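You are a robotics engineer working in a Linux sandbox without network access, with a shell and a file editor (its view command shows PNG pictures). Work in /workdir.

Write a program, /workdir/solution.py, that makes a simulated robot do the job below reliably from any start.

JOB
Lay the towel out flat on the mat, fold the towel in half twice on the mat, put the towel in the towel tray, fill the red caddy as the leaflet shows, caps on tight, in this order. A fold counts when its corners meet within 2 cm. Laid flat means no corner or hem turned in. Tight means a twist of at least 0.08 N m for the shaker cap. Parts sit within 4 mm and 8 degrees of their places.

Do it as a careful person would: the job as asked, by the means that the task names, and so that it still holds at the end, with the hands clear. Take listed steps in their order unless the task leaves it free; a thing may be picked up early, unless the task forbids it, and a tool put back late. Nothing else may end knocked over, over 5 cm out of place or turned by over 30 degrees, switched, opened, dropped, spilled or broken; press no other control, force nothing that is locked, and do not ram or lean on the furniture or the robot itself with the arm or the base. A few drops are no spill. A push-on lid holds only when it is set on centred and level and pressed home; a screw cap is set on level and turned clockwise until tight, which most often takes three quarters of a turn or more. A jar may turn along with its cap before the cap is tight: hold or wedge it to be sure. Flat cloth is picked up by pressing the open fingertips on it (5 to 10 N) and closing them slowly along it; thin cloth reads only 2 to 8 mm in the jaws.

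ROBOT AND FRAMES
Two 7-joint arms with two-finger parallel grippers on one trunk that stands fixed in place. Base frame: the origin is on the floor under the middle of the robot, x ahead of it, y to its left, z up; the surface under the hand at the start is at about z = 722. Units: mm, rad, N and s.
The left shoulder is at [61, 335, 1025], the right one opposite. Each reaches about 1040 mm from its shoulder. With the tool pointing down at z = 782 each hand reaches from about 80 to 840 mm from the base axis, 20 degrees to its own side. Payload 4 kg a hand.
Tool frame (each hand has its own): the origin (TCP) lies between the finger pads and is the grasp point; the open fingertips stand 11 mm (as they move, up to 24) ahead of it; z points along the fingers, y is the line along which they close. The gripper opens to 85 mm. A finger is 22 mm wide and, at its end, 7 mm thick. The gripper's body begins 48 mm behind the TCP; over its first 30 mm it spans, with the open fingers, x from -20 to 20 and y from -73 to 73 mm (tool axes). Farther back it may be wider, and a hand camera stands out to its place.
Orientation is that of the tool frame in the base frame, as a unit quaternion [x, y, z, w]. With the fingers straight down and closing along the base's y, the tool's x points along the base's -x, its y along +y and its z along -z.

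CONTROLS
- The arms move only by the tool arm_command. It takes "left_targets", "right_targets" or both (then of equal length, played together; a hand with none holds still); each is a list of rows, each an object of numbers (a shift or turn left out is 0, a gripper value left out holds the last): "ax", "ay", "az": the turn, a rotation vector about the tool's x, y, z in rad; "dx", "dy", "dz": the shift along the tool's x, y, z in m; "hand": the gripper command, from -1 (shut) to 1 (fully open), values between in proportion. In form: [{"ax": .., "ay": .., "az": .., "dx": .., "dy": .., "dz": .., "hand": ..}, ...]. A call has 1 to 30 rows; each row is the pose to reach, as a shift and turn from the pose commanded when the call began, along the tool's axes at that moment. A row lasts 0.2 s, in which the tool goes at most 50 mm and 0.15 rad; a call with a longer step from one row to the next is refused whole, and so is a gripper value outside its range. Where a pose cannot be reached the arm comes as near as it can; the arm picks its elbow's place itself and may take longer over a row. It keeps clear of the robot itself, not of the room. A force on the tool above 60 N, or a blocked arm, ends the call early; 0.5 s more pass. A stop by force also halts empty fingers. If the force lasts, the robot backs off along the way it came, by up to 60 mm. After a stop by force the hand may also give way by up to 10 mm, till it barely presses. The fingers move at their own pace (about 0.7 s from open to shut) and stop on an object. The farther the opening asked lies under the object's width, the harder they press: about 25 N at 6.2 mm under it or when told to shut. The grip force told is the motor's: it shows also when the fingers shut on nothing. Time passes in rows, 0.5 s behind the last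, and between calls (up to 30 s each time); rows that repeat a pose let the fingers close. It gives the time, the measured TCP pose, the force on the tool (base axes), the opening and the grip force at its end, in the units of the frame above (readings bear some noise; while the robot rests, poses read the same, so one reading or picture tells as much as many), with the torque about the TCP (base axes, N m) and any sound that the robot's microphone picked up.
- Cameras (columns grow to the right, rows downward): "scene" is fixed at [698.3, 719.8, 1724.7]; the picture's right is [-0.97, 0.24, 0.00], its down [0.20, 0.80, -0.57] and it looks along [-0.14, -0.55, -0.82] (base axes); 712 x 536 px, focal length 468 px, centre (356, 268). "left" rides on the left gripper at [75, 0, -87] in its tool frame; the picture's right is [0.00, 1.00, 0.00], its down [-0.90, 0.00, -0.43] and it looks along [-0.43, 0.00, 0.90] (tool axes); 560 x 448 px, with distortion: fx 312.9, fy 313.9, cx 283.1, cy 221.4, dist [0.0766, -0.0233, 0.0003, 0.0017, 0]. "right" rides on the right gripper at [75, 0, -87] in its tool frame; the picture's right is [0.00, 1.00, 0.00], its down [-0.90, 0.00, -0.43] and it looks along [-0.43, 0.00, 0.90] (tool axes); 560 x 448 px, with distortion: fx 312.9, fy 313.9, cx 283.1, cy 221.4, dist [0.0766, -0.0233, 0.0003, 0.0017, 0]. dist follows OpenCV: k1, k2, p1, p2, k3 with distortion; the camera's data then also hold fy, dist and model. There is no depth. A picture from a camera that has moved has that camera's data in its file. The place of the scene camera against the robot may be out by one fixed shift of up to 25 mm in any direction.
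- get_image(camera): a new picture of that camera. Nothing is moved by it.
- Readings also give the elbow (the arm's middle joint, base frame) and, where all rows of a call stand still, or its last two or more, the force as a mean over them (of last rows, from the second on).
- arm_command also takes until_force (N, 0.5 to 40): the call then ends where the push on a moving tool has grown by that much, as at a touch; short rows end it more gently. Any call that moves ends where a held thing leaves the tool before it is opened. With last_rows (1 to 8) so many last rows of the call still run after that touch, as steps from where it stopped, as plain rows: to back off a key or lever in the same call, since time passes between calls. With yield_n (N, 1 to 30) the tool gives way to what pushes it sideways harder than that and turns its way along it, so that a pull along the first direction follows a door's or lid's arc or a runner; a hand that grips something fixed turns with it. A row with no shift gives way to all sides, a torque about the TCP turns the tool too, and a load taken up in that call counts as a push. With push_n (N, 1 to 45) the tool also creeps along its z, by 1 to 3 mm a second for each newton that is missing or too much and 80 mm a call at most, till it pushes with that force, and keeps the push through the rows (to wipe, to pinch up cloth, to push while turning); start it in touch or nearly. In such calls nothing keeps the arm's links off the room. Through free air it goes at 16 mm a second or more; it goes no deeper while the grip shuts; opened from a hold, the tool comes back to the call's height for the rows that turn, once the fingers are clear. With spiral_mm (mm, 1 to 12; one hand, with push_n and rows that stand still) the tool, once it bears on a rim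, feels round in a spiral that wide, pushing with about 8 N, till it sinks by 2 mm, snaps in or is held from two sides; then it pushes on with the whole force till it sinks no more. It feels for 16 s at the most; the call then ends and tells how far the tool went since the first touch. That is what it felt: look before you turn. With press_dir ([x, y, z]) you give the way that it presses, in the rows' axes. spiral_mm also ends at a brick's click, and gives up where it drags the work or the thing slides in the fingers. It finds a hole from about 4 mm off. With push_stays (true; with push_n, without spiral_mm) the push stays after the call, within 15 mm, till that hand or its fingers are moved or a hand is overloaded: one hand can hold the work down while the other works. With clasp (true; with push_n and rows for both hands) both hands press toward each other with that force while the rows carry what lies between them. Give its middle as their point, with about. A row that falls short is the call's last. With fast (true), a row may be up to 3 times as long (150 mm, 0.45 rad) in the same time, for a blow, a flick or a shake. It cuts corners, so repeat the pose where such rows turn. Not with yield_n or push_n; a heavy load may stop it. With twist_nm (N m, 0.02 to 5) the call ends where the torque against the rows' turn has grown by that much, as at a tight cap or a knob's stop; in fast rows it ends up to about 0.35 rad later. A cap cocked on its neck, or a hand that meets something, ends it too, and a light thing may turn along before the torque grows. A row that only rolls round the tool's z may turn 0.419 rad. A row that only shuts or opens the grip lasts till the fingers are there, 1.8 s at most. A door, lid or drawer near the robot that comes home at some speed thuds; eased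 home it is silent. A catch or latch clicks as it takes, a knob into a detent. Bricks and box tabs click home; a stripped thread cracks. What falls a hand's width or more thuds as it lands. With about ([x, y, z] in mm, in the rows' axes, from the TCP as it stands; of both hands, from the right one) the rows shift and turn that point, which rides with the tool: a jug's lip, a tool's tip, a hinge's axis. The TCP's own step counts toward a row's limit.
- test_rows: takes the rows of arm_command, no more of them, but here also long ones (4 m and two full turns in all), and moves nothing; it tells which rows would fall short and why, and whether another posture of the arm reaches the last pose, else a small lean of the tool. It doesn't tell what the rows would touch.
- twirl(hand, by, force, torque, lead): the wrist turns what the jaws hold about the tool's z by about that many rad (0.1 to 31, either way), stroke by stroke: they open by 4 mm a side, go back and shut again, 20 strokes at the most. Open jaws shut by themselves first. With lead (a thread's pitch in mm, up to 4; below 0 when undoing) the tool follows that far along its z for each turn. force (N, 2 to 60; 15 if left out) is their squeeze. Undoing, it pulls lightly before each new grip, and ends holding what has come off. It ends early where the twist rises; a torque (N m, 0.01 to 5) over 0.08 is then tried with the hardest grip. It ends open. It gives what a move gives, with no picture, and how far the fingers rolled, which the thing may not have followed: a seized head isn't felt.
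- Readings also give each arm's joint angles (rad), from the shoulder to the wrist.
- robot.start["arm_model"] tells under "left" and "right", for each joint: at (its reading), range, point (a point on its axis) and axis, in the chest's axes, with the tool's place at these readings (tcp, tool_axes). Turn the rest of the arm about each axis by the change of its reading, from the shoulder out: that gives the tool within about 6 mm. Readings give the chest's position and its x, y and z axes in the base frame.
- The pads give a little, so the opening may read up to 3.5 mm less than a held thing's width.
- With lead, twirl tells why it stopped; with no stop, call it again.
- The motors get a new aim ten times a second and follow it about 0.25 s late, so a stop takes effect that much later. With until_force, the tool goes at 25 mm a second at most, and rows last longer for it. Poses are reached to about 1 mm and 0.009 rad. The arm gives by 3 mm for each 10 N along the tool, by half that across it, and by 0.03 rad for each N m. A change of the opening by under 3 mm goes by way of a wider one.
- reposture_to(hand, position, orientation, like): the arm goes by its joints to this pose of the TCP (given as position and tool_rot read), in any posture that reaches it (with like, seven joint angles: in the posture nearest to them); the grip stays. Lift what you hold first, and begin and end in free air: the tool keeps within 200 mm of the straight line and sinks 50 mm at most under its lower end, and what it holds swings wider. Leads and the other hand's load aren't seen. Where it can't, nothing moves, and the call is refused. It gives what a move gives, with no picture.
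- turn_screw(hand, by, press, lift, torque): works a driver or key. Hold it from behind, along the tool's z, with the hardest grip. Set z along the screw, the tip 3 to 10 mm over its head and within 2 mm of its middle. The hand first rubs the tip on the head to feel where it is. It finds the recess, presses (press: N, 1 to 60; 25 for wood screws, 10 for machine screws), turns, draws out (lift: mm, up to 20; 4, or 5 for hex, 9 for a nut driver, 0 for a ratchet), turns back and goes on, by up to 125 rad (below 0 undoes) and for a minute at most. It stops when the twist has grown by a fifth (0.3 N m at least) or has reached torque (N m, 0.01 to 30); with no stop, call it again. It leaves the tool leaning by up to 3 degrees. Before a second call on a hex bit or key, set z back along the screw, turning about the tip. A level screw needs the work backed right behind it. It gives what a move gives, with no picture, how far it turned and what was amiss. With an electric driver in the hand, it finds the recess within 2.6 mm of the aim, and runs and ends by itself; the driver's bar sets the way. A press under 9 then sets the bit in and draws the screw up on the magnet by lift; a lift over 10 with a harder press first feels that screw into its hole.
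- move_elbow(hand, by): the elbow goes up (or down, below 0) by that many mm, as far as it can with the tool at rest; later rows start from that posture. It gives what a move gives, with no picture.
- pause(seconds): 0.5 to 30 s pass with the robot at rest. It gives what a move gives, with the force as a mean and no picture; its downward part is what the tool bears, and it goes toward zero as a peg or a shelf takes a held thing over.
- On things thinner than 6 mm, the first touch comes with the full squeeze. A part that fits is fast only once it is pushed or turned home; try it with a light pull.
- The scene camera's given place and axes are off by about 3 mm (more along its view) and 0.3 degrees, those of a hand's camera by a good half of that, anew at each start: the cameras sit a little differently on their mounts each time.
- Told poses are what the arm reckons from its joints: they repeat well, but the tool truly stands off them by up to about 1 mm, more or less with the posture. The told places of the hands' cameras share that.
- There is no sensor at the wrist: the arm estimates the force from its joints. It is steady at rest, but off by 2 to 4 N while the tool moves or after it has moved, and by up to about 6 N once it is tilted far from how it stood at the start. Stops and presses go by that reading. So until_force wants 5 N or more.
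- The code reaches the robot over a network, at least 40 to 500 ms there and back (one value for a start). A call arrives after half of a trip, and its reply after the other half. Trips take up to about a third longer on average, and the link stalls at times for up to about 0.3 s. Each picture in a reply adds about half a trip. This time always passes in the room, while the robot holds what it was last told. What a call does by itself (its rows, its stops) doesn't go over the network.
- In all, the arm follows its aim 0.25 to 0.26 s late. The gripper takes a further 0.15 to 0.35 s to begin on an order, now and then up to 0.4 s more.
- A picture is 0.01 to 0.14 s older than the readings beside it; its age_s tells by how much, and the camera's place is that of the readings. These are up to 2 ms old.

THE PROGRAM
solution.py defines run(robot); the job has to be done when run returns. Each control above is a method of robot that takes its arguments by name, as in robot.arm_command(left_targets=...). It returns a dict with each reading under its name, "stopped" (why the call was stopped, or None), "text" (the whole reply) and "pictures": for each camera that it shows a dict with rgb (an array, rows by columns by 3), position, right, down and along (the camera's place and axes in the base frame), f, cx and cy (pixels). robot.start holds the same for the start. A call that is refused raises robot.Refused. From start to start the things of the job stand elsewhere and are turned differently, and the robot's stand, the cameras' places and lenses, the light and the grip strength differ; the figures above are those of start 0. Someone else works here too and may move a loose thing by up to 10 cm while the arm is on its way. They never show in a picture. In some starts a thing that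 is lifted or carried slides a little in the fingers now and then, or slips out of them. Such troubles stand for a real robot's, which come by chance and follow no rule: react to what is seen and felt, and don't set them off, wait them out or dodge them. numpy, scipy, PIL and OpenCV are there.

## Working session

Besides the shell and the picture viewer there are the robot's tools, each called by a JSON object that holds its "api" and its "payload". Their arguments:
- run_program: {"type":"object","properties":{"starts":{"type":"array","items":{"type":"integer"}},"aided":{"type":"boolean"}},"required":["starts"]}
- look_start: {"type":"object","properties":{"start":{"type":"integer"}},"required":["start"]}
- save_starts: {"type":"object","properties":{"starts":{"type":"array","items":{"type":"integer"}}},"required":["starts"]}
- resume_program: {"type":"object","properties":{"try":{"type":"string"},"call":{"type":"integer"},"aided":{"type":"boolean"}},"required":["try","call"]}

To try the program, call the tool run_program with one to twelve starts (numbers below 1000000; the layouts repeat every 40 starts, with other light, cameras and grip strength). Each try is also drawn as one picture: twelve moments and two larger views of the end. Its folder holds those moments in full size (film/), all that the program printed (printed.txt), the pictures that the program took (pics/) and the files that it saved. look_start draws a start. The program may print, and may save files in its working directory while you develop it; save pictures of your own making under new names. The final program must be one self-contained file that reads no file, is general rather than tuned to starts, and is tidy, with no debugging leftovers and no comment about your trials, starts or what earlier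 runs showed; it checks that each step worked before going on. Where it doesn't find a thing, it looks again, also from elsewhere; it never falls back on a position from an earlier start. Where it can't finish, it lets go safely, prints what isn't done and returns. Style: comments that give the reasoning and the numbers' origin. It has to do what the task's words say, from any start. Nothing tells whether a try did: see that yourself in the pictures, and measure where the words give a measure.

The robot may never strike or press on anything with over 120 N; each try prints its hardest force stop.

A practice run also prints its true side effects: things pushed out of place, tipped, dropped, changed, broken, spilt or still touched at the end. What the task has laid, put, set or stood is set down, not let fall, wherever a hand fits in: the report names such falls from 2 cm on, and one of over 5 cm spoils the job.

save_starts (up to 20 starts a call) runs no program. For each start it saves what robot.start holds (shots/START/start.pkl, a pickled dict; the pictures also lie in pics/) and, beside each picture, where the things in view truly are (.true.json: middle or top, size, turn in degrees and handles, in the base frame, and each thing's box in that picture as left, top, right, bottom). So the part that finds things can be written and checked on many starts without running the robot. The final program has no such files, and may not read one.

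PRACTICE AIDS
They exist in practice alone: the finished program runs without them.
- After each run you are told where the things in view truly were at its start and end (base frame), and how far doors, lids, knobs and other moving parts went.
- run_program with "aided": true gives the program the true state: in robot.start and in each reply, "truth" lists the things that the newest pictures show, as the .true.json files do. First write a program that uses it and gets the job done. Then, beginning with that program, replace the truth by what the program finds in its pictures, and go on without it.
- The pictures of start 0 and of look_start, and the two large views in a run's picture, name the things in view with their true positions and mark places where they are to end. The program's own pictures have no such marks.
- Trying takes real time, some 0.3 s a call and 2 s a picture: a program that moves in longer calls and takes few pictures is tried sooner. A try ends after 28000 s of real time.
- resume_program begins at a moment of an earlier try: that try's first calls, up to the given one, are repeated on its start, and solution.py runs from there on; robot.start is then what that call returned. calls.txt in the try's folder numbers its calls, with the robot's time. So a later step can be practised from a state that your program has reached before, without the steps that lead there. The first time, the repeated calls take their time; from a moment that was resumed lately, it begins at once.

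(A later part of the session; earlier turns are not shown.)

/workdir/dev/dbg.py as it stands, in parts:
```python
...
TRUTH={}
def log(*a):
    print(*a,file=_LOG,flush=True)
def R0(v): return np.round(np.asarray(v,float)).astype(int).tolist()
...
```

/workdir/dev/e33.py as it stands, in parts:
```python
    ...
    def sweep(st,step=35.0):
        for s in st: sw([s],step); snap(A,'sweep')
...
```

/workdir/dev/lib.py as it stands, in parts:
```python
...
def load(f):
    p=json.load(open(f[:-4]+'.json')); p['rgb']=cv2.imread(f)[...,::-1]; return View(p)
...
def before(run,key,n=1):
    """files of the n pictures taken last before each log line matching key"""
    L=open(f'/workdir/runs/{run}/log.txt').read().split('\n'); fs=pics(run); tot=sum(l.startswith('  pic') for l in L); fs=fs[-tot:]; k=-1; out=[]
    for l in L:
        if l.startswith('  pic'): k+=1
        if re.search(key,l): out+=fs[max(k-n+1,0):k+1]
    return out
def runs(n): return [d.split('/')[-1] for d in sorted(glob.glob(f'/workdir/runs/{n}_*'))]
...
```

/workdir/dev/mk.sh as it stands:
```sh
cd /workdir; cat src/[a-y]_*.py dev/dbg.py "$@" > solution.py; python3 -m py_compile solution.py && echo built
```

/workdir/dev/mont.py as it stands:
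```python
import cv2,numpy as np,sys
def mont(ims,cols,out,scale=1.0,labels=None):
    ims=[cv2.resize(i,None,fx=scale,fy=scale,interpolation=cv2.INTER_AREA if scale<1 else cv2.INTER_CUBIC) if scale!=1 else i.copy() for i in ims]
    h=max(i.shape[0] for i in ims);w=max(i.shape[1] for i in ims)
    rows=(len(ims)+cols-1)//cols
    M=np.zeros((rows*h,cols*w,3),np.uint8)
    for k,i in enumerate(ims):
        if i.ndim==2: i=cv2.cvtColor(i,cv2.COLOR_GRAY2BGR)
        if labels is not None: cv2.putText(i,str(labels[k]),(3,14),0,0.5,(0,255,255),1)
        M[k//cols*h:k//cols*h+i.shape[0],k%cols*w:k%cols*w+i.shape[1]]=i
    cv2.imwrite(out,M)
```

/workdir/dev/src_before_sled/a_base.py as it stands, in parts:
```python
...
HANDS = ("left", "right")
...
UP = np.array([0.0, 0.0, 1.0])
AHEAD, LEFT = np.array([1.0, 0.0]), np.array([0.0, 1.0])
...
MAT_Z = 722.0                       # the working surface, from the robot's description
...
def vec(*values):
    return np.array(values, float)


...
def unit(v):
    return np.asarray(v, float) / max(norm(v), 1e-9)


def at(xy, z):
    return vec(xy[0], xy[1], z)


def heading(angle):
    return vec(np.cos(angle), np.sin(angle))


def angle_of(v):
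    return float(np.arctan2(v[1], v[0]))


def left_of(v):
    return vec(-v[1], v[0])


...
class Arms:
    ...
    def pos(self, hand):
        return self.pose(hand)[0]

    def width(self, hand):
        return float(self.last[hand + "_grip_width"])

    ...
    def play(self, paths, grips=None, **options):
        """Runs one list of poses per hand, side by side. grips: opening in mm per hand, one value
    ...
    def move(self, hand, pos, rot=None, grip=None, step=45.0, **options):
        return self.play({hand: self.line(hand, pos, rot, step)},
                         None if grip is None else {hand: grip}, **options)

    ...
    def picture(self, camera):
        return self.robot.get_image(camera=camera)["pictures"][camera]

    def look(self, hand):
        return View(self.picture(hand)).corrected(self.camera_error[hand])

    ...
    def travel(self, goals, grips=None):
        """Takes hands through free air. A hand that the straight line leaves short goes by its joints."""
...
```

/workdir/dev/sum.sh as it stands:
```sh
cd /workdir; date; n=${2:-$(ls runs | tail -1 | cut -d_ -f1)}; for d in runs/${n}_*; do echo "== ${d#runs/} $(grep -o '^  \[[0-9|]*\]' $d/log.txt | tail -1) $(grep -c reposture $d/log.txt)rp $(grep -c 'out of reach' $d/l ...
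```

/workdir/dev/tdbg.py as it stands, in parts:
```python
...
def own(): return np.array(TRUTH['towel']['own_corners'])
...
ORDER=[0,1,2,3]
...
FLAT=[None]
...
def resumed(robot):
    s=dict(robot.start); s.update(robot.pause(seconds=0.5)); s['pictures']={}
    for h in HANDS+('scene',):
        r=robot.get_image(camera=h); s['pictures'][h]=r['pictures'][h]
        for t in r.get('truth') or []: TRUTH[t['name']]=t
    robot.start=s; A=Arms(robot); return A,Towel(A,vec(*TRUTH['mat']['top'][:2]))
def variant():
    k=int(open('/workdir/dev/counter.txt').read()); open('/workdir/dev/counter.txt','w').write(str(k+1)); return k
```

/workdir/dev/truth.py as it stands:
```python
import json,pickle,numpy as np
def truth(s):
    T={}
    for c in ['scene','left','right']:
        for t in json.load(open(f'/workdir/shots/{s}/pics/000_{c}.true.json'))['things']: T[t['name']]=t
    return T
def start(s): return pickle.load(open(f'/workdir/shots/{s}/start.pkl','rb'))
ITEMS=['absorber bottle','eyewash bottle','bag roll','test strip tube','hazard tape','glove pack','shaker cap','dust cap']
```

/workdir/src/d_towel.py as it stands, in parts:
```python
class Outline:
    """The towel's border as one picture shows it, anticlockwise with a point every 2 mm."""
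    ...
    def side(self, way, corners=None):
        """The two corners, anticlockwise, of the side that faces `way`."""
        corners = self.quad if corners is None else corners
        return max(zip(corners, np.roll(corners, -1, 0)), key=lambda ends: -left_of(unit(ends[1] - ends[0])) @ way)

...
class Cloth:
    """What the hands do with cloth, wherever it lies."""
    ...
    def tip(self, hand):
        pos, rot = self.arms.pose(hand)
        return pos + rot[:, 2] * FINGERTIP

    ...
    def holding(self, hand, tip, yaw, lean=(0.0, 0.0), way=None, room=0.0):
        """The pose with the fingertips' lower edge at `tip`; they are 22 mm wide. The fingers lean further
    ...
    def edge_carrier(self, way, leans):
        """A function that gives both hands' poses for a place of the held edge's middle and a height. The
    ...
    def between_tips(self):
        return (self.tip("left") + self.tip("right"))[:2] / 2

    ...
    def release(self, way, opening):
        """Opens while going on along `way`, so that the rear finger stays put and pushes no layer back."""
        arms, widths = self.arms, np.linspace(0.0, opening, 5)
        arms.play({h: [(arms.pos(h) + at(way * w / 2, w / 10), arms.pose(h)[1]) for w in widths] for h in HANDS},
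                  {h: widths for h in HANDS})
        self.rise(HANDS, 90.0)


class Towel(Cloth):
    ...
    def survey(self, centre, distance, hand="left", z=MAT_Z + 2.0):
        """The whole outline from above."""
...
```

View /tmp/a.png

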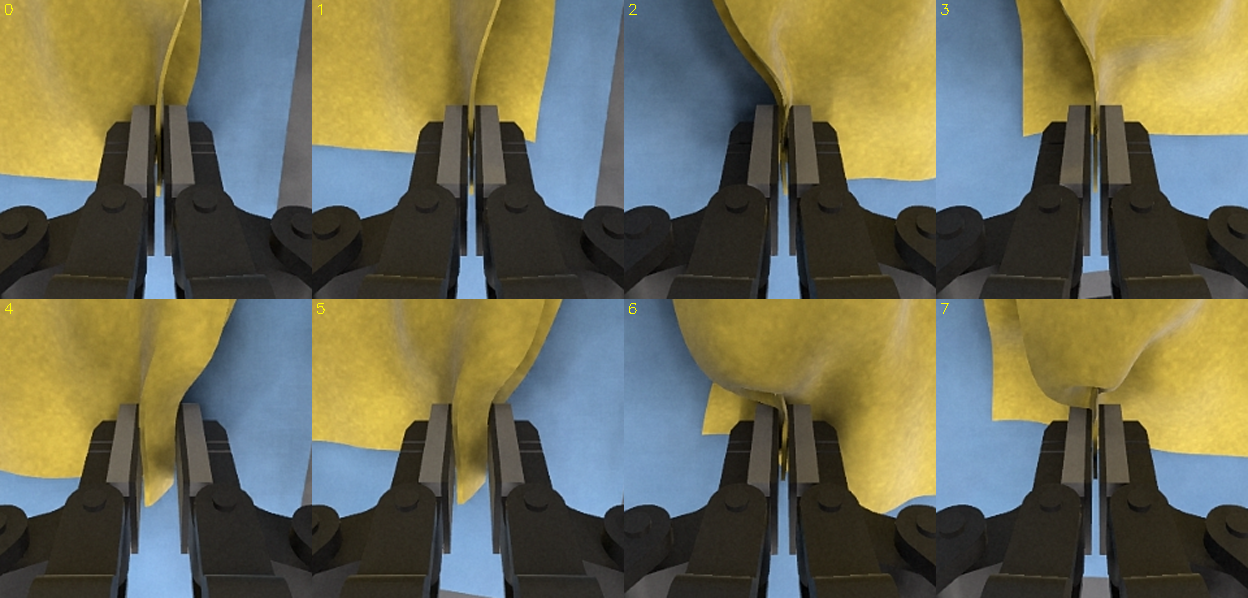

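```bash
cd /workdir; cat > dev/e38.py <<'E'
def snap(A,w,cam='left'):
    A.picture(cam); C=own()[ORDER]; t=(Cloth(A).tip('left')); log('R',w,'tip',R0(t),str(R0(C-(0,0,722))).replace(', ',','),'top',round(TRUTH['towel']['top_z']-722),[A.width(h) for h in HANDS])
def scoop(T,hand,xy,inside,yaw,band,dh,push,gap=7.0):
    A=T.arms; op=band+gap
    def pose(w,z=None):
        tilt=min(dh/(w+7.0),0.16); p,r=T.holding(hand,at(xy+inside*(band-w/2),MAT_Z+2.0+dh/2),yaw,inside*tilt,heading(yaw),60.0)
        return (p if z is None else at(p,z)),r
    p,r=pose(op); A.travel({hand:(p+UP*40,r)},{hand:op}); A.move(hand,p+UP*6,step=8.0)
    A.move(hand,p,step=4.0)
    ws=np.r_[op,op,op,np.linspace(op,0,8),0,0]; z=A.pos(hand)[2]
    A.play({hand:[pose(w,z) for w in ws]},{hand:ws},push_n=push)
def body(robot):
    A,T=resumed(robot); ORDER[:]=json.load(open('/workdir/runs/073_start11/outl.json'))[-1]['order']; FLAT[0]=own()
    o=Outline(A.look('left')); k=variant(); band,dh,gap=[(44.0,2.2,7.0),(54.0,0.0,-7.0)][k]
    near,far=o.side(-LEFT); u=unit(far-near); n=left_of(u)
    T.check_hold=lambda h:None
    scoop(T,'left',near+u*16,n,angle_of(u),band,dh,10.0,gap); snap(A,'L')
    leans=(vec(0.3,-0.45),vec(-0.22,0.0))
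    T.sweep([{'left':T.holding('left',T.tip('left')+UP*7,0.0,leans[0])}])
    scoop(T,'right',far-u*20,n,angle_of(u),band,dh,10.0,gap); snap(A,'R','right')
    st=T.edge_carrier(n,lambda z:leans); c=T.between_tips(); L=296-2*band
    T.sweep([st(c+n*0.12*L,40.0)],20.0); snap(A,'up')
    T.sweep([st(c+n*0.3*L,68.0),st(c+n*0.5*L,80.0)],20.0); snap(A,'mid')
    T.sweep([st(c+n*0.75*L,60.0),st(c+n*0.93*L,28.0),st(c+n*L,12.0)],20.0); snap(A,'down')
    T.release(n,60.0); snap(A,'end'); T.survey(c+n*170,330.0)
E
bash dev/mk.sh dev/tdbg.py dev/e38.py; echo 0 > dev/counter.txt
```

```text
built
```

{"api": "resume_program", "payload": {"try": "073_start11", "call": 109, "aided": true}}

```text
start 11: the program ran to its end; ended at 309 s after 28 calls; force stops 0; side effects: none; picture: runs/085_start11/film.png
truly, at the start (base frame, mm): towel middle [863.0, 188.0, 739.0], its own corners [[804.0, 228.0, 723.0], [902.0, 251.0, 723.0], [947.0, 176.0, 742.0], [773.0, 44.0, 723.0]], 32% lying open; mat top [650.0, 5.0, 722.0], turned -90.0 degrees; tray top [560.0, -390.0, 724.0], turned -90.0 degrees; spill kit caddy middle [519.0, 466.0, 736.0], turned 103.0 degrees; absorber bottle middle [742.0, 518.0, 757.0], turned -65.0 degrees; eyewash bottle middle [848.0, 284.0, 757.0], turned -98.0 degrees; bag roll middle [770.0, 390.0, 755.0], turned -46.0 degrees; test strip tube middle [666.0, 463.0, 750.0], turned 137.0 degrees; hazard tape middle [600.0, 139.0, 731.0], turned -51.0 degrees; glove pack middle [704.0, 329.0, 750.0], turned -14.0 degrees; shaker cap middle [668.0, 522.0, 727.0], turned -147.0 degrees; dust cap middle [436.0, 205.0, 732.0], turned -81.0 degrees
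truly, at the end (base frame, mm): towel middle [555.0, -9.0, 726.0], its own corners [[458.0, 58.0, 726.0], [457.0, 36.0, 748.0], [462.0, 29.0, 748.0], [462.0, 60.0, 723.0]], 26% lying open; mat top [650.0, 5.0, 722.0], turned -90.0 degrees; tray top [560.0, -390.0, 724.0], turned -90.0 degrees; spill kit caddy middle [519.0, 466.0, 736.0], turned 103.0 degrees; absorber bottle middle [742.0, 518.0, 757.0], turned -65.0 degrees; eyewash bottle middle [848.0, 284.0, 757.0], turned -98.0 degrees; bag roll middle [770.0, 390.0, 755.0], turned -46.0 degrees; test strip tube middle [666.0, 463.0, 750.0], turned 137.0 degrees; hazard tape middle [600.0, 139.0, 731.0], turned -51.0 degrees; glove pack middle [704.0, 329.0, 750.0], turned -14.0 degrees; shaker cap middle [668.0, 522.0, 727.0], turned -147.0 degrees; dust cap middle [436.0, 205.0, 732.0], turned -81.0 degrees; towel tray middle [560.0, -390.0, 735.0], turned -90.0 degrees; lockout padlock middle [490.0, -743.0, 755.0], turned -8.0 degrees
```

{"api": "resume_program", "payload": {"try": "073_start11", "call": 109, "aided": true}}

```text
start 11: the program ran to its end; ended at 309 s after 28 calls; force stops 0; side effects: none; picture: runs/086_start11/film.png
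truly, at the start (base frame, mm): towel middle [863.0, 188.0, 739.0], its own corners [[804.0, 228.0, 723.0], [902.0, 251.0, 723.0], [947.0, 176.0, 742.0], [773.0, 44.0, 723.0]], 32% lying open; mat top [650.0, 5.0, 722.0], turned -90.0 degrees; tray top [560.0, -390.0, 724.0], turned -90.0 degrees; spill kit caddy middle [519.0, 466.0, 736.0], turned 103.0 degrees; absorber bottle middle [742.0, 518.0, 757.0], turned -65.0 degrees; eyewash bottle middle [848.0, 284.0, 757.0], turned -98.0 degrees; bag roll middle [770.0, 390.0, 755.0], turned -46.0 degrees; test strip tube middle [666.0, 463.0, 750.0], turned 137.0 degrees; hazard tape middle [600.0, 139.0, 731.0], turned -51.0 degrees; glove pack middle [704.0, 329.0, 750.0], turned -14.0 degrees; shaker cap middle [668.0, 522.0, 727.0], turned -147.0 degrees; dust cap middle [436.0, 205.0, 732.0], turned -81.0 degrees
truly, at the end (base frame, mm): towel middle [549.0, -12.0, 727.0], its own corners [[451.0, 61.0, 725.0], [455.0, -1.0, 736.0], [461.0, -5.0, 735.0], [456.0, 64.0, 723.0]], 26% lying open; mat top [650.0, 5.0, 722.0], turned -90.0 degrees; tray top [560.0, -390.0, 724.0], turned -90.0 degrees; spill kit caddy middle [519.0, 466.0, 736.0], turned 103.0 degrees; absorber bottle middle [742.0, 518.0, 757.0], turned -65.0 degrees; eyewash bottle middle [848.0, 284.0, 757.0], turned -98.0 degrees; bag roll middle [770.0, 390.0, 755.0], turned -46.0 degrees; test strip tube middle [666.0, 463.0, 750.0], turned 137.0 degrees; hazard tape middle [600.0, 139.0, 731.0], turned -51.0 degrees; glove pack middle [704.0, 329.0, 750.0], turned -14.0 degrees; shaker cap middle [668.0, 522.0, 727.0], turned -147.0 degrees; dust cap middle [436.0, 205.0, 732.0], turned -81.0 degrees; towel tray middle [560.0, -390.0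, 735.0], turned -90.0 degrees; lockout padlock middle [490.0, -743.0, 755.0], turned -8.0 degrees
```

```bash
cd /workdir; for n in 085 086; do bash dev/sum.sh '^R|out of' $n 200; done; cd dev; python3 - <<'E'
from lib import *
fs=sum([before(runs(n)[0],'R (L|mid|down|end|seen)') for n in ('085','086')],[])
mont([cv2.imread(f)[30:420,110:450] for f in fs],5,'/tmp/a.png',0.8,range(len(fs)))
E
```

```text
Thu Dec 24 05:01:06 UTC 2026
== 085_start11   [306|92] 0rp 0oor
R L tip [474,-198,723] [[460,-201,6],[465,-201,1],[458,58,1],[453,56,3]] top 19 [7.8,85.1]
R R tip [474,-195,730] [[459,-195,9],[466,-199,6],[465,57,1],[460,55,3]] top 35 [5.9,2.2]
R up tip [472,-170,761] [[458,-170,40],[464,-173,36],[464,62,1],[460,60,3]] top 70 [5.5,2.2]
R mid tip [473,-91,806] [[458,-92,85],[465,-95,81],[464,60,1],[459,58,3]] top 117 [5.5,2.2]
R down tip [472,12,737] [[456,12,16],[463,9,12],[463,60,1],[458,58,3]] top 47 [5.5,2.2]
R end tip [471,43,833] [[457,36,26],[462,29,26],[462,60,1],[458,58,4]] top 26 [59.9,60.3]
R seen 330 [207,202,151,151] 40 [[-3,-10],[2,-17],[2,14],[-2,12]] dz 25 top 26
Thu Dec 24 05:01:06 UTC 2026
== 086_start11   [306|119] 0rp 0oor
R L tip [475,-189,725] [[460,-191,1],[462,-201,1],[457,56,1],[452,55,3]] top 21 [5.5,85.1]
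R R tip [475,-188,733] [[461,-190,5],[468,-202,1],[457,57,1],[452,55,3]] top 28 [4.1,4.4]
R up tip [473,-162,758] [[458,-165,30],[466,-173,21],[457,60,1],[452,58,3]] top 55 [4.1,4.4]
R mid tip [473,-93,806] [[459,-95,78],[467,-105,70],[457,59,1],[452,57,3]] top 101 [4.1,4.1]
R down tip [473,2,738] [[459,-1,10],[464,-14,16],[456,59,1],[451,56,4]] top 34 [4.1,4.1]
R end tip [472,32,833] [[455,-1,14],[461,-5,13],[456,64,1],[451,61,3]] top 18 [60.7,60.3]
R seen 330 [200,202,151,150] 70 [[-1,-31],[5,-35],[0,34],[-5,31]] dz 13 top 18
```

View /tmp/a.png

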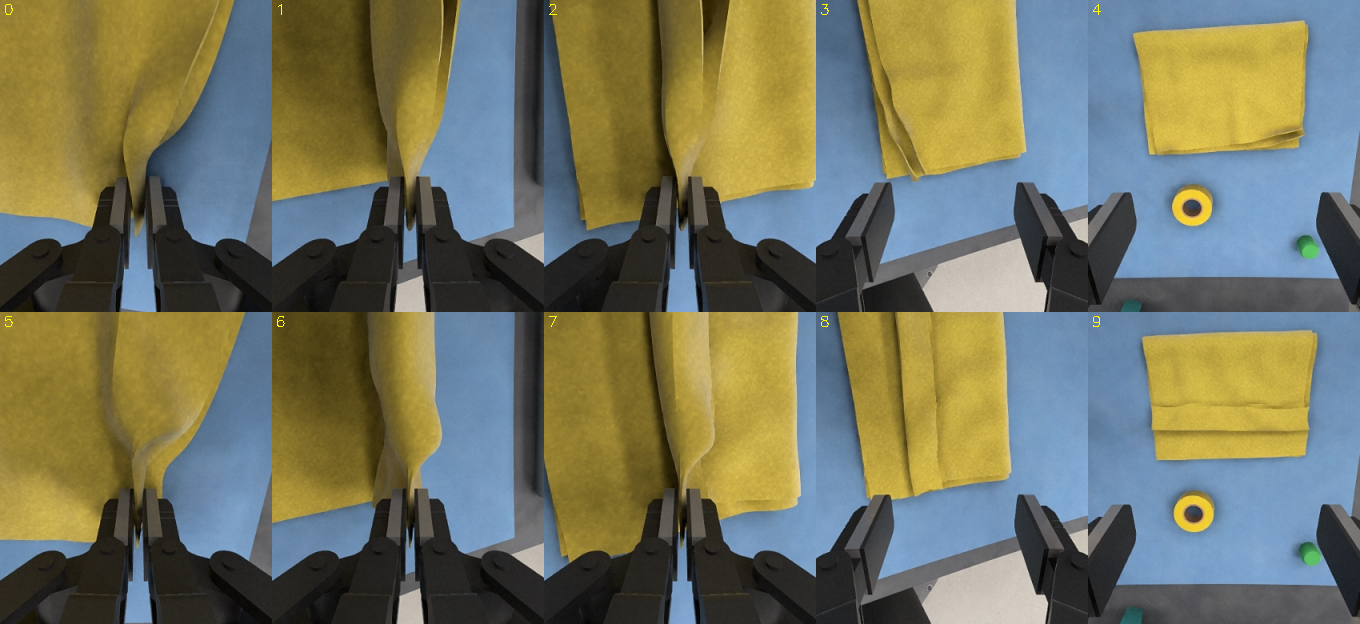

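```bash
cd /workdir; wc -l src/*.py dev/*.py | tail -80; cat src/a_base.py
```

```text
   336 src/a_base.py
   140 src/b_view.py
    59 src/c_table.py
   539 src/d_towel.py
   174 src/e_shapes.py
    85 src/f_caddy.py
   286 src/g_kit.py
    12 dev/arms.py
    31 dev/base0.py
    13 dev/call.py
    50 dev/dbg.py
    45 dev/e1.py
    73 dev/e10.py
    37 dev/e11.py
     3 dev/e12.py
    10 dev/e13.py
    57 dev/e2.py
    10 dev/e20.py
    10 dev/e21.py
    26 dev/e22.py
    22 dev/e23.py
    30 dev/e24.py
     9 dev/e25.py
    13 dev/e26.py
    33 dev/e27.py
    23 dev/e28.py
     4 dev/e29.py
    25 dev/e3.py
    21 dev/e30.py
    21 dev/e31.py
     4 dev/e32.py
    13 dev/e33.py
    14 dev/e34.py
    16 dev/e35.py
    20 dev/e36.py
    19 dev/e37.py
    25 dev/e38.py
    12 dev/e4.py
    19 dev/e5.py
     7 dev/e6.py
    26 dev/e7.py
     7 dev/e8.py
    23 dev/e9.py
    82 dev/ec.py
    39 dev/f1.py
    31 dev/f2.py
    20 dev/flatstat.py
    27 dev/kdbg.py
    34 dev/lib.py
    11 dev/mont.py
   388 dev/old_towel.py
   374 dev/old_towel2.py
    11 dev/order.py
    19 dev/show.py
    10 dev/surv.py
    16 dev/t1.py
    20 dev/t2.py
     7 dev/t3.py
    10 dev/t4.py
    10 dev/t5.py
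     9 dev/t6.py
    60 dev/tdbg.py
     8 dev/truth.py
  3588 total
import copy
import functools
import itertools

import numpy as np
import cv2
from scipy import ndimage
from scipy.optimize import least_squares
from scipy.spatial.transform import Rotation

HANDS = ("left", "right")
OTHER = {"left": "right", "right": "left"}
SIDE = {"left": 1.0, "right": -1.0}
UP = np.array([0.0, 0.0, 1.0])
AHEAD, LEFT = np.array([1.0, 0.0]), np.array([0.0, 1.0])
DOWN = np.diag([-1.0, 1.0, -1.0])   # fingers down, closing along y, camera toward the robot
MAT_Z = 722.0                       # the working surface, from the robot's description
TABLE_Z = 720.0                     # the mat is 2 mm thick
FULL_OPEN = 85.0
FINGERTIP = 24.0                    # how far the half-shut fingertips stand ahead of the TCP

# Sizes in mm, measured with the hands' cameras.
MAT_SIZE = np.array([540.0, 520.0])
TRAY_SIZE = np.array([280.0, 210.0])   # along the middle of its rim
TRAY_FLOOR, TRAY_TOP = 724.0, 746.0
TOWEL = (395.0, 295.0)
PINCH_OPENING = 50.0                # a narrower pinch doesn't raise a ridge in flat cloth
CORNER_INSET = 13.0                 # a fingertip this far inside an edge lies wholly on the cloth
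HANG_Z = 1430.0                     # hung from here by a corner, the towel leaves room for a hand below


class Setback(Exception):
    """A step didn't go as planned; the text says how. Whoever catches it looks again and starts over."""


def vec(*values):
    return np.array(values, float)


def norm(v):
    return float(np.linalg.norm(v))


def unit(v):
    return np.asarray(v, float) / max(norm(v), 1e-9)


def at(xy, z):
    return vec(xy[0], xy[1], z)


def heading(angle):
    return vec(np.cos(angle), np.sin(angle))


def angle_of(v):
    return float(np.arctan2(v[1], v[0]))


def left_of(v):
    return vec(-v[1], v[0])


def wrap(angle, period=2 * np.pi):
    return (angle + period / 2) % period - period / 2


def turn(rotvec):
    return Rotation.from_rotvec(rotvec).as_matrix()


def rotvec_of(matrix):
    return Rotation.from_matrix(matrix).as_rotvec()


def tool(yaw, lean=(0.0, 0.0)):
    """Orientation with the camera on the side `yaw`, the fingers swung from straight down
    toward the level direction `lean` by that vector's length (rad)."""
    return turn([lean[1], -lean[0], 0.0]) @ turn([0.0, 0.0, yaw - np.pi]) @ DOWN


def yaw_and_lean(rot):
    """The inverse of tool()."""
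    z = rot[:, 2]
    lean = unit(z[:2]) * np.arccos(np.clip(-z[2], -1.0, 1.0))
    upright = turn([lean[1], -lean[0], 0.0]).T @ rot
    return angle_of(upright[:, 0]), lean


def tips_ahead(opening):
    """The fingers swing on 57 mm links, so their tips come forward as they close."""
    return FINGERTIP - 13.0 * (opening / FULL_OPEN) ** 2.6


def hand_clearance(pos, rot, opening, points):
    """The least distance from the points to the hand, taken as boxes round the fingertips, the
    fingers, the body and the camera."""
    local = (points - pos) @ rot
    boxes = (((-11.0, -opening / 2 - 9.0, -12.0), (11.0, opening / 2 + 9.0, tips_ahead(opening))),
             ((-20.0, -opening / 2 - 30.0, -48.0), (20.0, opening / 2 + 30.0, -12.0)),
             ((-36.0, -73.0, -200.0), (36.0, 73.0, -48.0)), ((30.0, -35.0, -125.0), (100.0, 35.0, -65.0)))
    return min(np.linalg.norm(np.maximum(np.maximum(low - local, local - high), 0.0), axis=1).min(initial=1e3)
               for low, high in boxes)


class Kinematics:
    """One arm as shoulder ball, elbow hinge and wrist ball, built from the robot's own model."""

    def __init__(self, start, hand):
        model = start["arm_model"][hand]
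        chest, axes = vec(*start["chest position"]), np.array(start["chest axes"], float).T
        self.q0 = vec(*model["at"])
        self.limits = np.array(model["range"], float)
        self.points = np.array(model["point"], float) @ axes.T + chest
        self.axes = np.array([unit(a) for a in model["axis"]]) @ axes.T
        self.tcp0 = axes @ vec(*model["tcp"]) + chest
        self.rot0 = axes @ np.array(model["tool_axes"], float).T
        self.shoulder = self.points[1]
        self.upper = norm(self.points[3] - self.points[1])
        self.fore = norm(self.points[5] - self.points[3])
        self.hand_length = norm(self.tcp0 - self.points[5])

    def forward(self, q):
        """TCP, orientation, and the joints' points and axes at the angles q."""
        rot, shift, points, axes = np.eye(3), np.zeros(3), [], []
        steps = turn(self.axes * (q - self.q0)[:, None])
        for point, axis, step in zip(self.points, self.axes, steps):
            points.append(rot @ point + shift)
            axes.append(rot @ axis)
            shift = shift + rot @ (point - step @ point)
            rot = rot @ step
        return rot @ self.tcp0 + shift, rot @ self.rot0, np.array(points), np.array(axes)

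    def wrist(self, pos, rot):
        return pos - rot[:, 2] * self.hand_length

    def azimuth(self, pos, rot):
        return angle_of(self.wrist(pos, rot) - self.shoulder)

    def elbow(self, pos, rot):
        """The elbow at its highest place for this pose; None if the wrist is out of range."""
        line = self.wrist(pos, rot) - self.shoulder
        d = norm(line)
        if not 265.0 < d < self.upper + self.fore - 8.0:
            return None
        along = (d * d + self.upper ** 2 - self.fore ** 2) / (2 * d)
        rise = unit(UP - line * line[2] / (d * d))
        return self.shoulder + line * along / d + rise * np.sqrt(self.upper ** 2 - along ** 2)

    def wrist_angles(self, pos, rot):
        """The three wrist angles of the elbow-up posture, up to their signs; None if too far."""
        elbow = self.elbow(pos, rot)
        if elbow is None:
            return None
        fore = unit(self.wrist(pos, rot) - elbow)
        level = unit(np.cross(UP, self.wrist(pos, rot) - self.shoulder))
        hinge = unit(np.cross(fore, rot[:, 2]))
        outer = np.cross(rot[:, 2], hinge)
        return vec(np.arctan2(np.cross(level, hinge) @ fore, level @ hinge),
                   np.arccos(np.clip(fore @ rot[:, 2], -1.0, 1.0)),
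                   np.arctan2(np.cross(outer, rot[:, 0]) @ rot[:, 2], outer @ rot[:, 0]))

    def reaches(self, pos, rot, margin=0.1):
        """Whether the elbow-up posture takes this pose with the wrist inside its ranges."""
        angles = self.wrist_angles(pos, rot)
        return angles is not None and bool(np.all(np.abs(angles) < self.limits[4:, 1] - margin))

    def posture(self, pos, rot):
        """Joint angles for this pose with the elbow up and the arm not twisted."""
        elbow = self.elbow(pos, rot)

        def error(q):
            p, r, points, _ = self.forward(q)
            away = np.zeros(3) if elbow is None else (points[3] - elbow) * 0.1
            return np.r_[p - pos, 300.0 * rotvec_of(r @ rot.T), away]
        low, high = self.limits[:, 0] + 0.01, self.limits[:, 1] - 0.01
        seeds = [vec(self.azimuth(pos, rot), 0.5, 0.0, 1.5, 0.0, 1.0, roll) for roll in (0.0, -2.2, 2.2)]
        fits = [least_squares(error, np.clip(s, low, high), bounds=(low, high), max_nfev=40) for s in seeds]
        return min(fits, key=lambda fit: fit.cost).x


class Arms:
    """Moves the two hands through poses given in the base frame."""

    def __init__(self, robot):
        self.robot = robot
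        self.last = robot.start
        self.kin = {h: Kinematics(robot.start, h) for h in HANDS}
        self.camera_error = {h: np.zeros(6) for h in HANDS}
        self.mount = {}     # each camera's place and axes in its tool frame, focal length, middle row
        for hand in HANDS:
            view, (pos, rot) = View(robot.start["pictures"][hand]), self.pose(hand)
            self.mount[hand] = (rot.T @ (view.origin - pos), view.axes @ rot, *view.matrix[1, 1:])

    def pose(self, hand):
        return (vec(*self.last[hand + "_position"]),
                Rotation.from_quat(self.last[hand + "_tool_rot"]).as_matrix())

    def pos(self, hand):
        return self.pose(hand)[0]

    def width(self, hand):
        return float(self.last[hand + "_grip_width"])

    def force(self, hand):
        return vec(*self.last[hand + "_contact_force"])

    def line(self, hand, pos, rot=None, step=45.0, start=None, rows=1):
        """Poses along a straight line. The last joint has a gap in its range where the camera
        faces the shoulder, so the yaw goes the way round that does not cross it."""
        p0, r0 = start or self.pose(hand)
        rot = r0 if rot is None else rot
        pos = np.asarray(pos, float)
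        (y0, l0), (y1, l1) = yaw_and_lean(r0), yaw_and_lean(rot)

        def poses(spin):
            swing = np.hypot(spin, norm(l1 - l0)) + 0.5 * min(abs(spin), norm(l1 - l0))
            n = int(max(rows, np.ceil(norm(pos - p0) / step), np.ceil(swing / 0.14)))
            return [(p0 + (pos - p0) * t, tool(y0 + spin * t, l0 + (l1 - l0) * t))
                    for t in np.arange(1, n + 1) / n]

        def widest_roll(path):
            angles = [self.kin[hand].wrist_angles(*p) for p in [(p0, r0)] + path]
            return max((abs(a[2]) for a in angles if a is not None), default=0.0)
        spin = wrap(y1 - y0)
        path = poses(spin)
        if abs(spin) > 0.5 and widest_roll(path) > 2.8:
            other = poses(spin - np.sign(spin) * 2 * np.pi)
            return other if widest_roll(other) < widest_roll(path) - 0.05 else path
        return path

    def route(self, hand, stops, step=45.0):
        """Lines through several (position, orientation) stops."""
        path = []
        for pos, rot in stops:
            path += self.line(hand, pos, rot, step, path[-1] if path else None)
        return path

    def play(self, paths, grips=None, **options):
        """Runs one list of poses per hand, side by side. grips: opening in mm per hand, one value
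        or one per row. Rows count from the measured pose, so that the arm's sag doesn't add up.
        Returns False if a call ended early."""
        n = max(len(p) for p in paths.values())
        for first in range(0, n, 30):
            call = {}
            for hand, path in paths.items():
                p0, r0 = self.pose(hand)
                rows = []
                for i in range(first, min(first + 30, n)):
                    pos, rot = path[min(i, len(path) - 1)]
                    values = np.r_[r0.T @ (pos - p0) / 1000.0, rotvec_of(r0.T @ rot)]
                    row = dict(zip(("dx", "dy", "dz", "ax", "ay", "az"), values.tolist()))
                    if grips and hand in grips:
                        widths = np.atleast_1d(grips[hand])
                        width = widths[min(i, len(widths) - 1)]
                        row["hand"] = float(np.clip(2.0 * width / FULL_OPEN - 1.0, -1.0, 1.0))
                    rows.append(row)
                call[hand + "_targets"] = rows
            self.last = self.robot.arm_command(**call, **options)
            if self.last["stopped"] is not None or "out of reach" in self.last["text"]:
                return False
        return True

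    def move(self, hand, pos, rot=None, grip=None, step=45.0, **options):
        return self.play({hand: self.line(hand, pos, rot, step)},
                         None if grip is None else {hand: grip}, **options)

    def move_both(self, goals, grips=None, step=45.0, **options):
        """Straight lines that begin and end together. goals: (position, orientation) per hand."""
        n = max(len(self.line(h, *g, step)) for h, g in goals.items())
        return self.play({h: self.line(h, *g, step, rows=n) for h, g in goals.items()}, grips, **options)

    def grip(self, hands, width, **options):
        hands = [hands] if isinstance(hands, str) else hands
        return self.play({h: [self.pose(h)] for h in hands}, {h: width for h in hands}, **options)

    def pause(self, seconds=0.5):
        self.last = self.robot.pause(seconds=seconds)

    def picture(self, camera):
        return self.robot.get_image(camera=camera)["pictures"][camera]

    def look(self, hand):
        return View(self.picture(hand)).corrected(self.camera_error[hand])

    def settle_posture(self, hand):
        """Wide turns swing the elbow aside or flip the wrist, and later moves then run into a joint's
        end. The elbow is raised with the tool at rest. Unwinding the wrist swings the tool, so that
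        is only done with an open hand high above the table."""
        pos, rot = self.pose(hand)
        elbow = self.kin[hand].elbow(pos, rot)
        if elbow is None:
            return
        if norm(elbow - vec(*self.last[hand + "_elbow"])) > 130.0:
            try:
                self.last = self.robot.move_elbow(hand=hand, by=elbow[2] - self.last[hand + "_elbow"][2])
            except self.robot.Refused:
                pass
        joints = self.last[hand + "_joint angles"]
        wound = abs(joints[2]) > 1.3 or (abs(joints[4]) > 2.2 and rot[2, 2] < -0.75)
        if wound and pos[2] > 900.0 and self.width(hand) > FULL_OPEN - 3.0:
            self.reposture(hand, pos, rot)

    def reposture(self, hand, pos, rot):
        kin = self.kin[hand]
        like = kin.posture(pos, rot)
        try:
            self.last = self.robot.reposture_to(hand=hand, position=pos.tolist(), like=like.tolist(),
                                                orientation=Rotation.from_matrix(rot).as_quat().tolist())
        except self.robot.Refused:
            return False
        return True

    def travel(self, goals, grips=None):
        """Takes hands through free air. A hand that the straight line leaves short goes by its joints."""
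        if not self.move_both(goals, grips):
            for hand, (pos, rot) in goals.items():
                if not self.move(hand, pos, rot) and not self.reposture(hand, pos, rot):
                    raise Setback("the %s hand can't get to %s" % (hand, np.round(pos)))
        for hand in goals:
            self.settle_posture(hand)

    def look_pose(self, hand, point, distance, yaw=None, row=150.0):
        """The pose, as upright as the arm's reach allows, in which the hand's camera has `point`
        that far away in the middle of this picture row (the fingers hide the rows below 255)."""
        kin, (place, axes, focal, middle) = self.kin[hand], self.mount[hand]
        outward = unit((point - kin.shoulder)[:2])
        yaw = angle_of(outward) if yaw is None else yaw
        ray = unit(axes[2] + axes[1] * (row - middle) / focal)
        upright = heading(yaw) * np.arctan2(-ray[0], ray[2])
        for lean in sorted(np.arange(-0.6, 1.2, 0.05), key=abs):
            rot = tool(yaw, upright + outward * lean)
            pos = point - rot @ (place + ray * distance)
            if kin.reaches(pos, rot):
                return pos, rot
        raise Setback("the %s camera can't be aimed at %s" % (hand, np.round(point)))
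```

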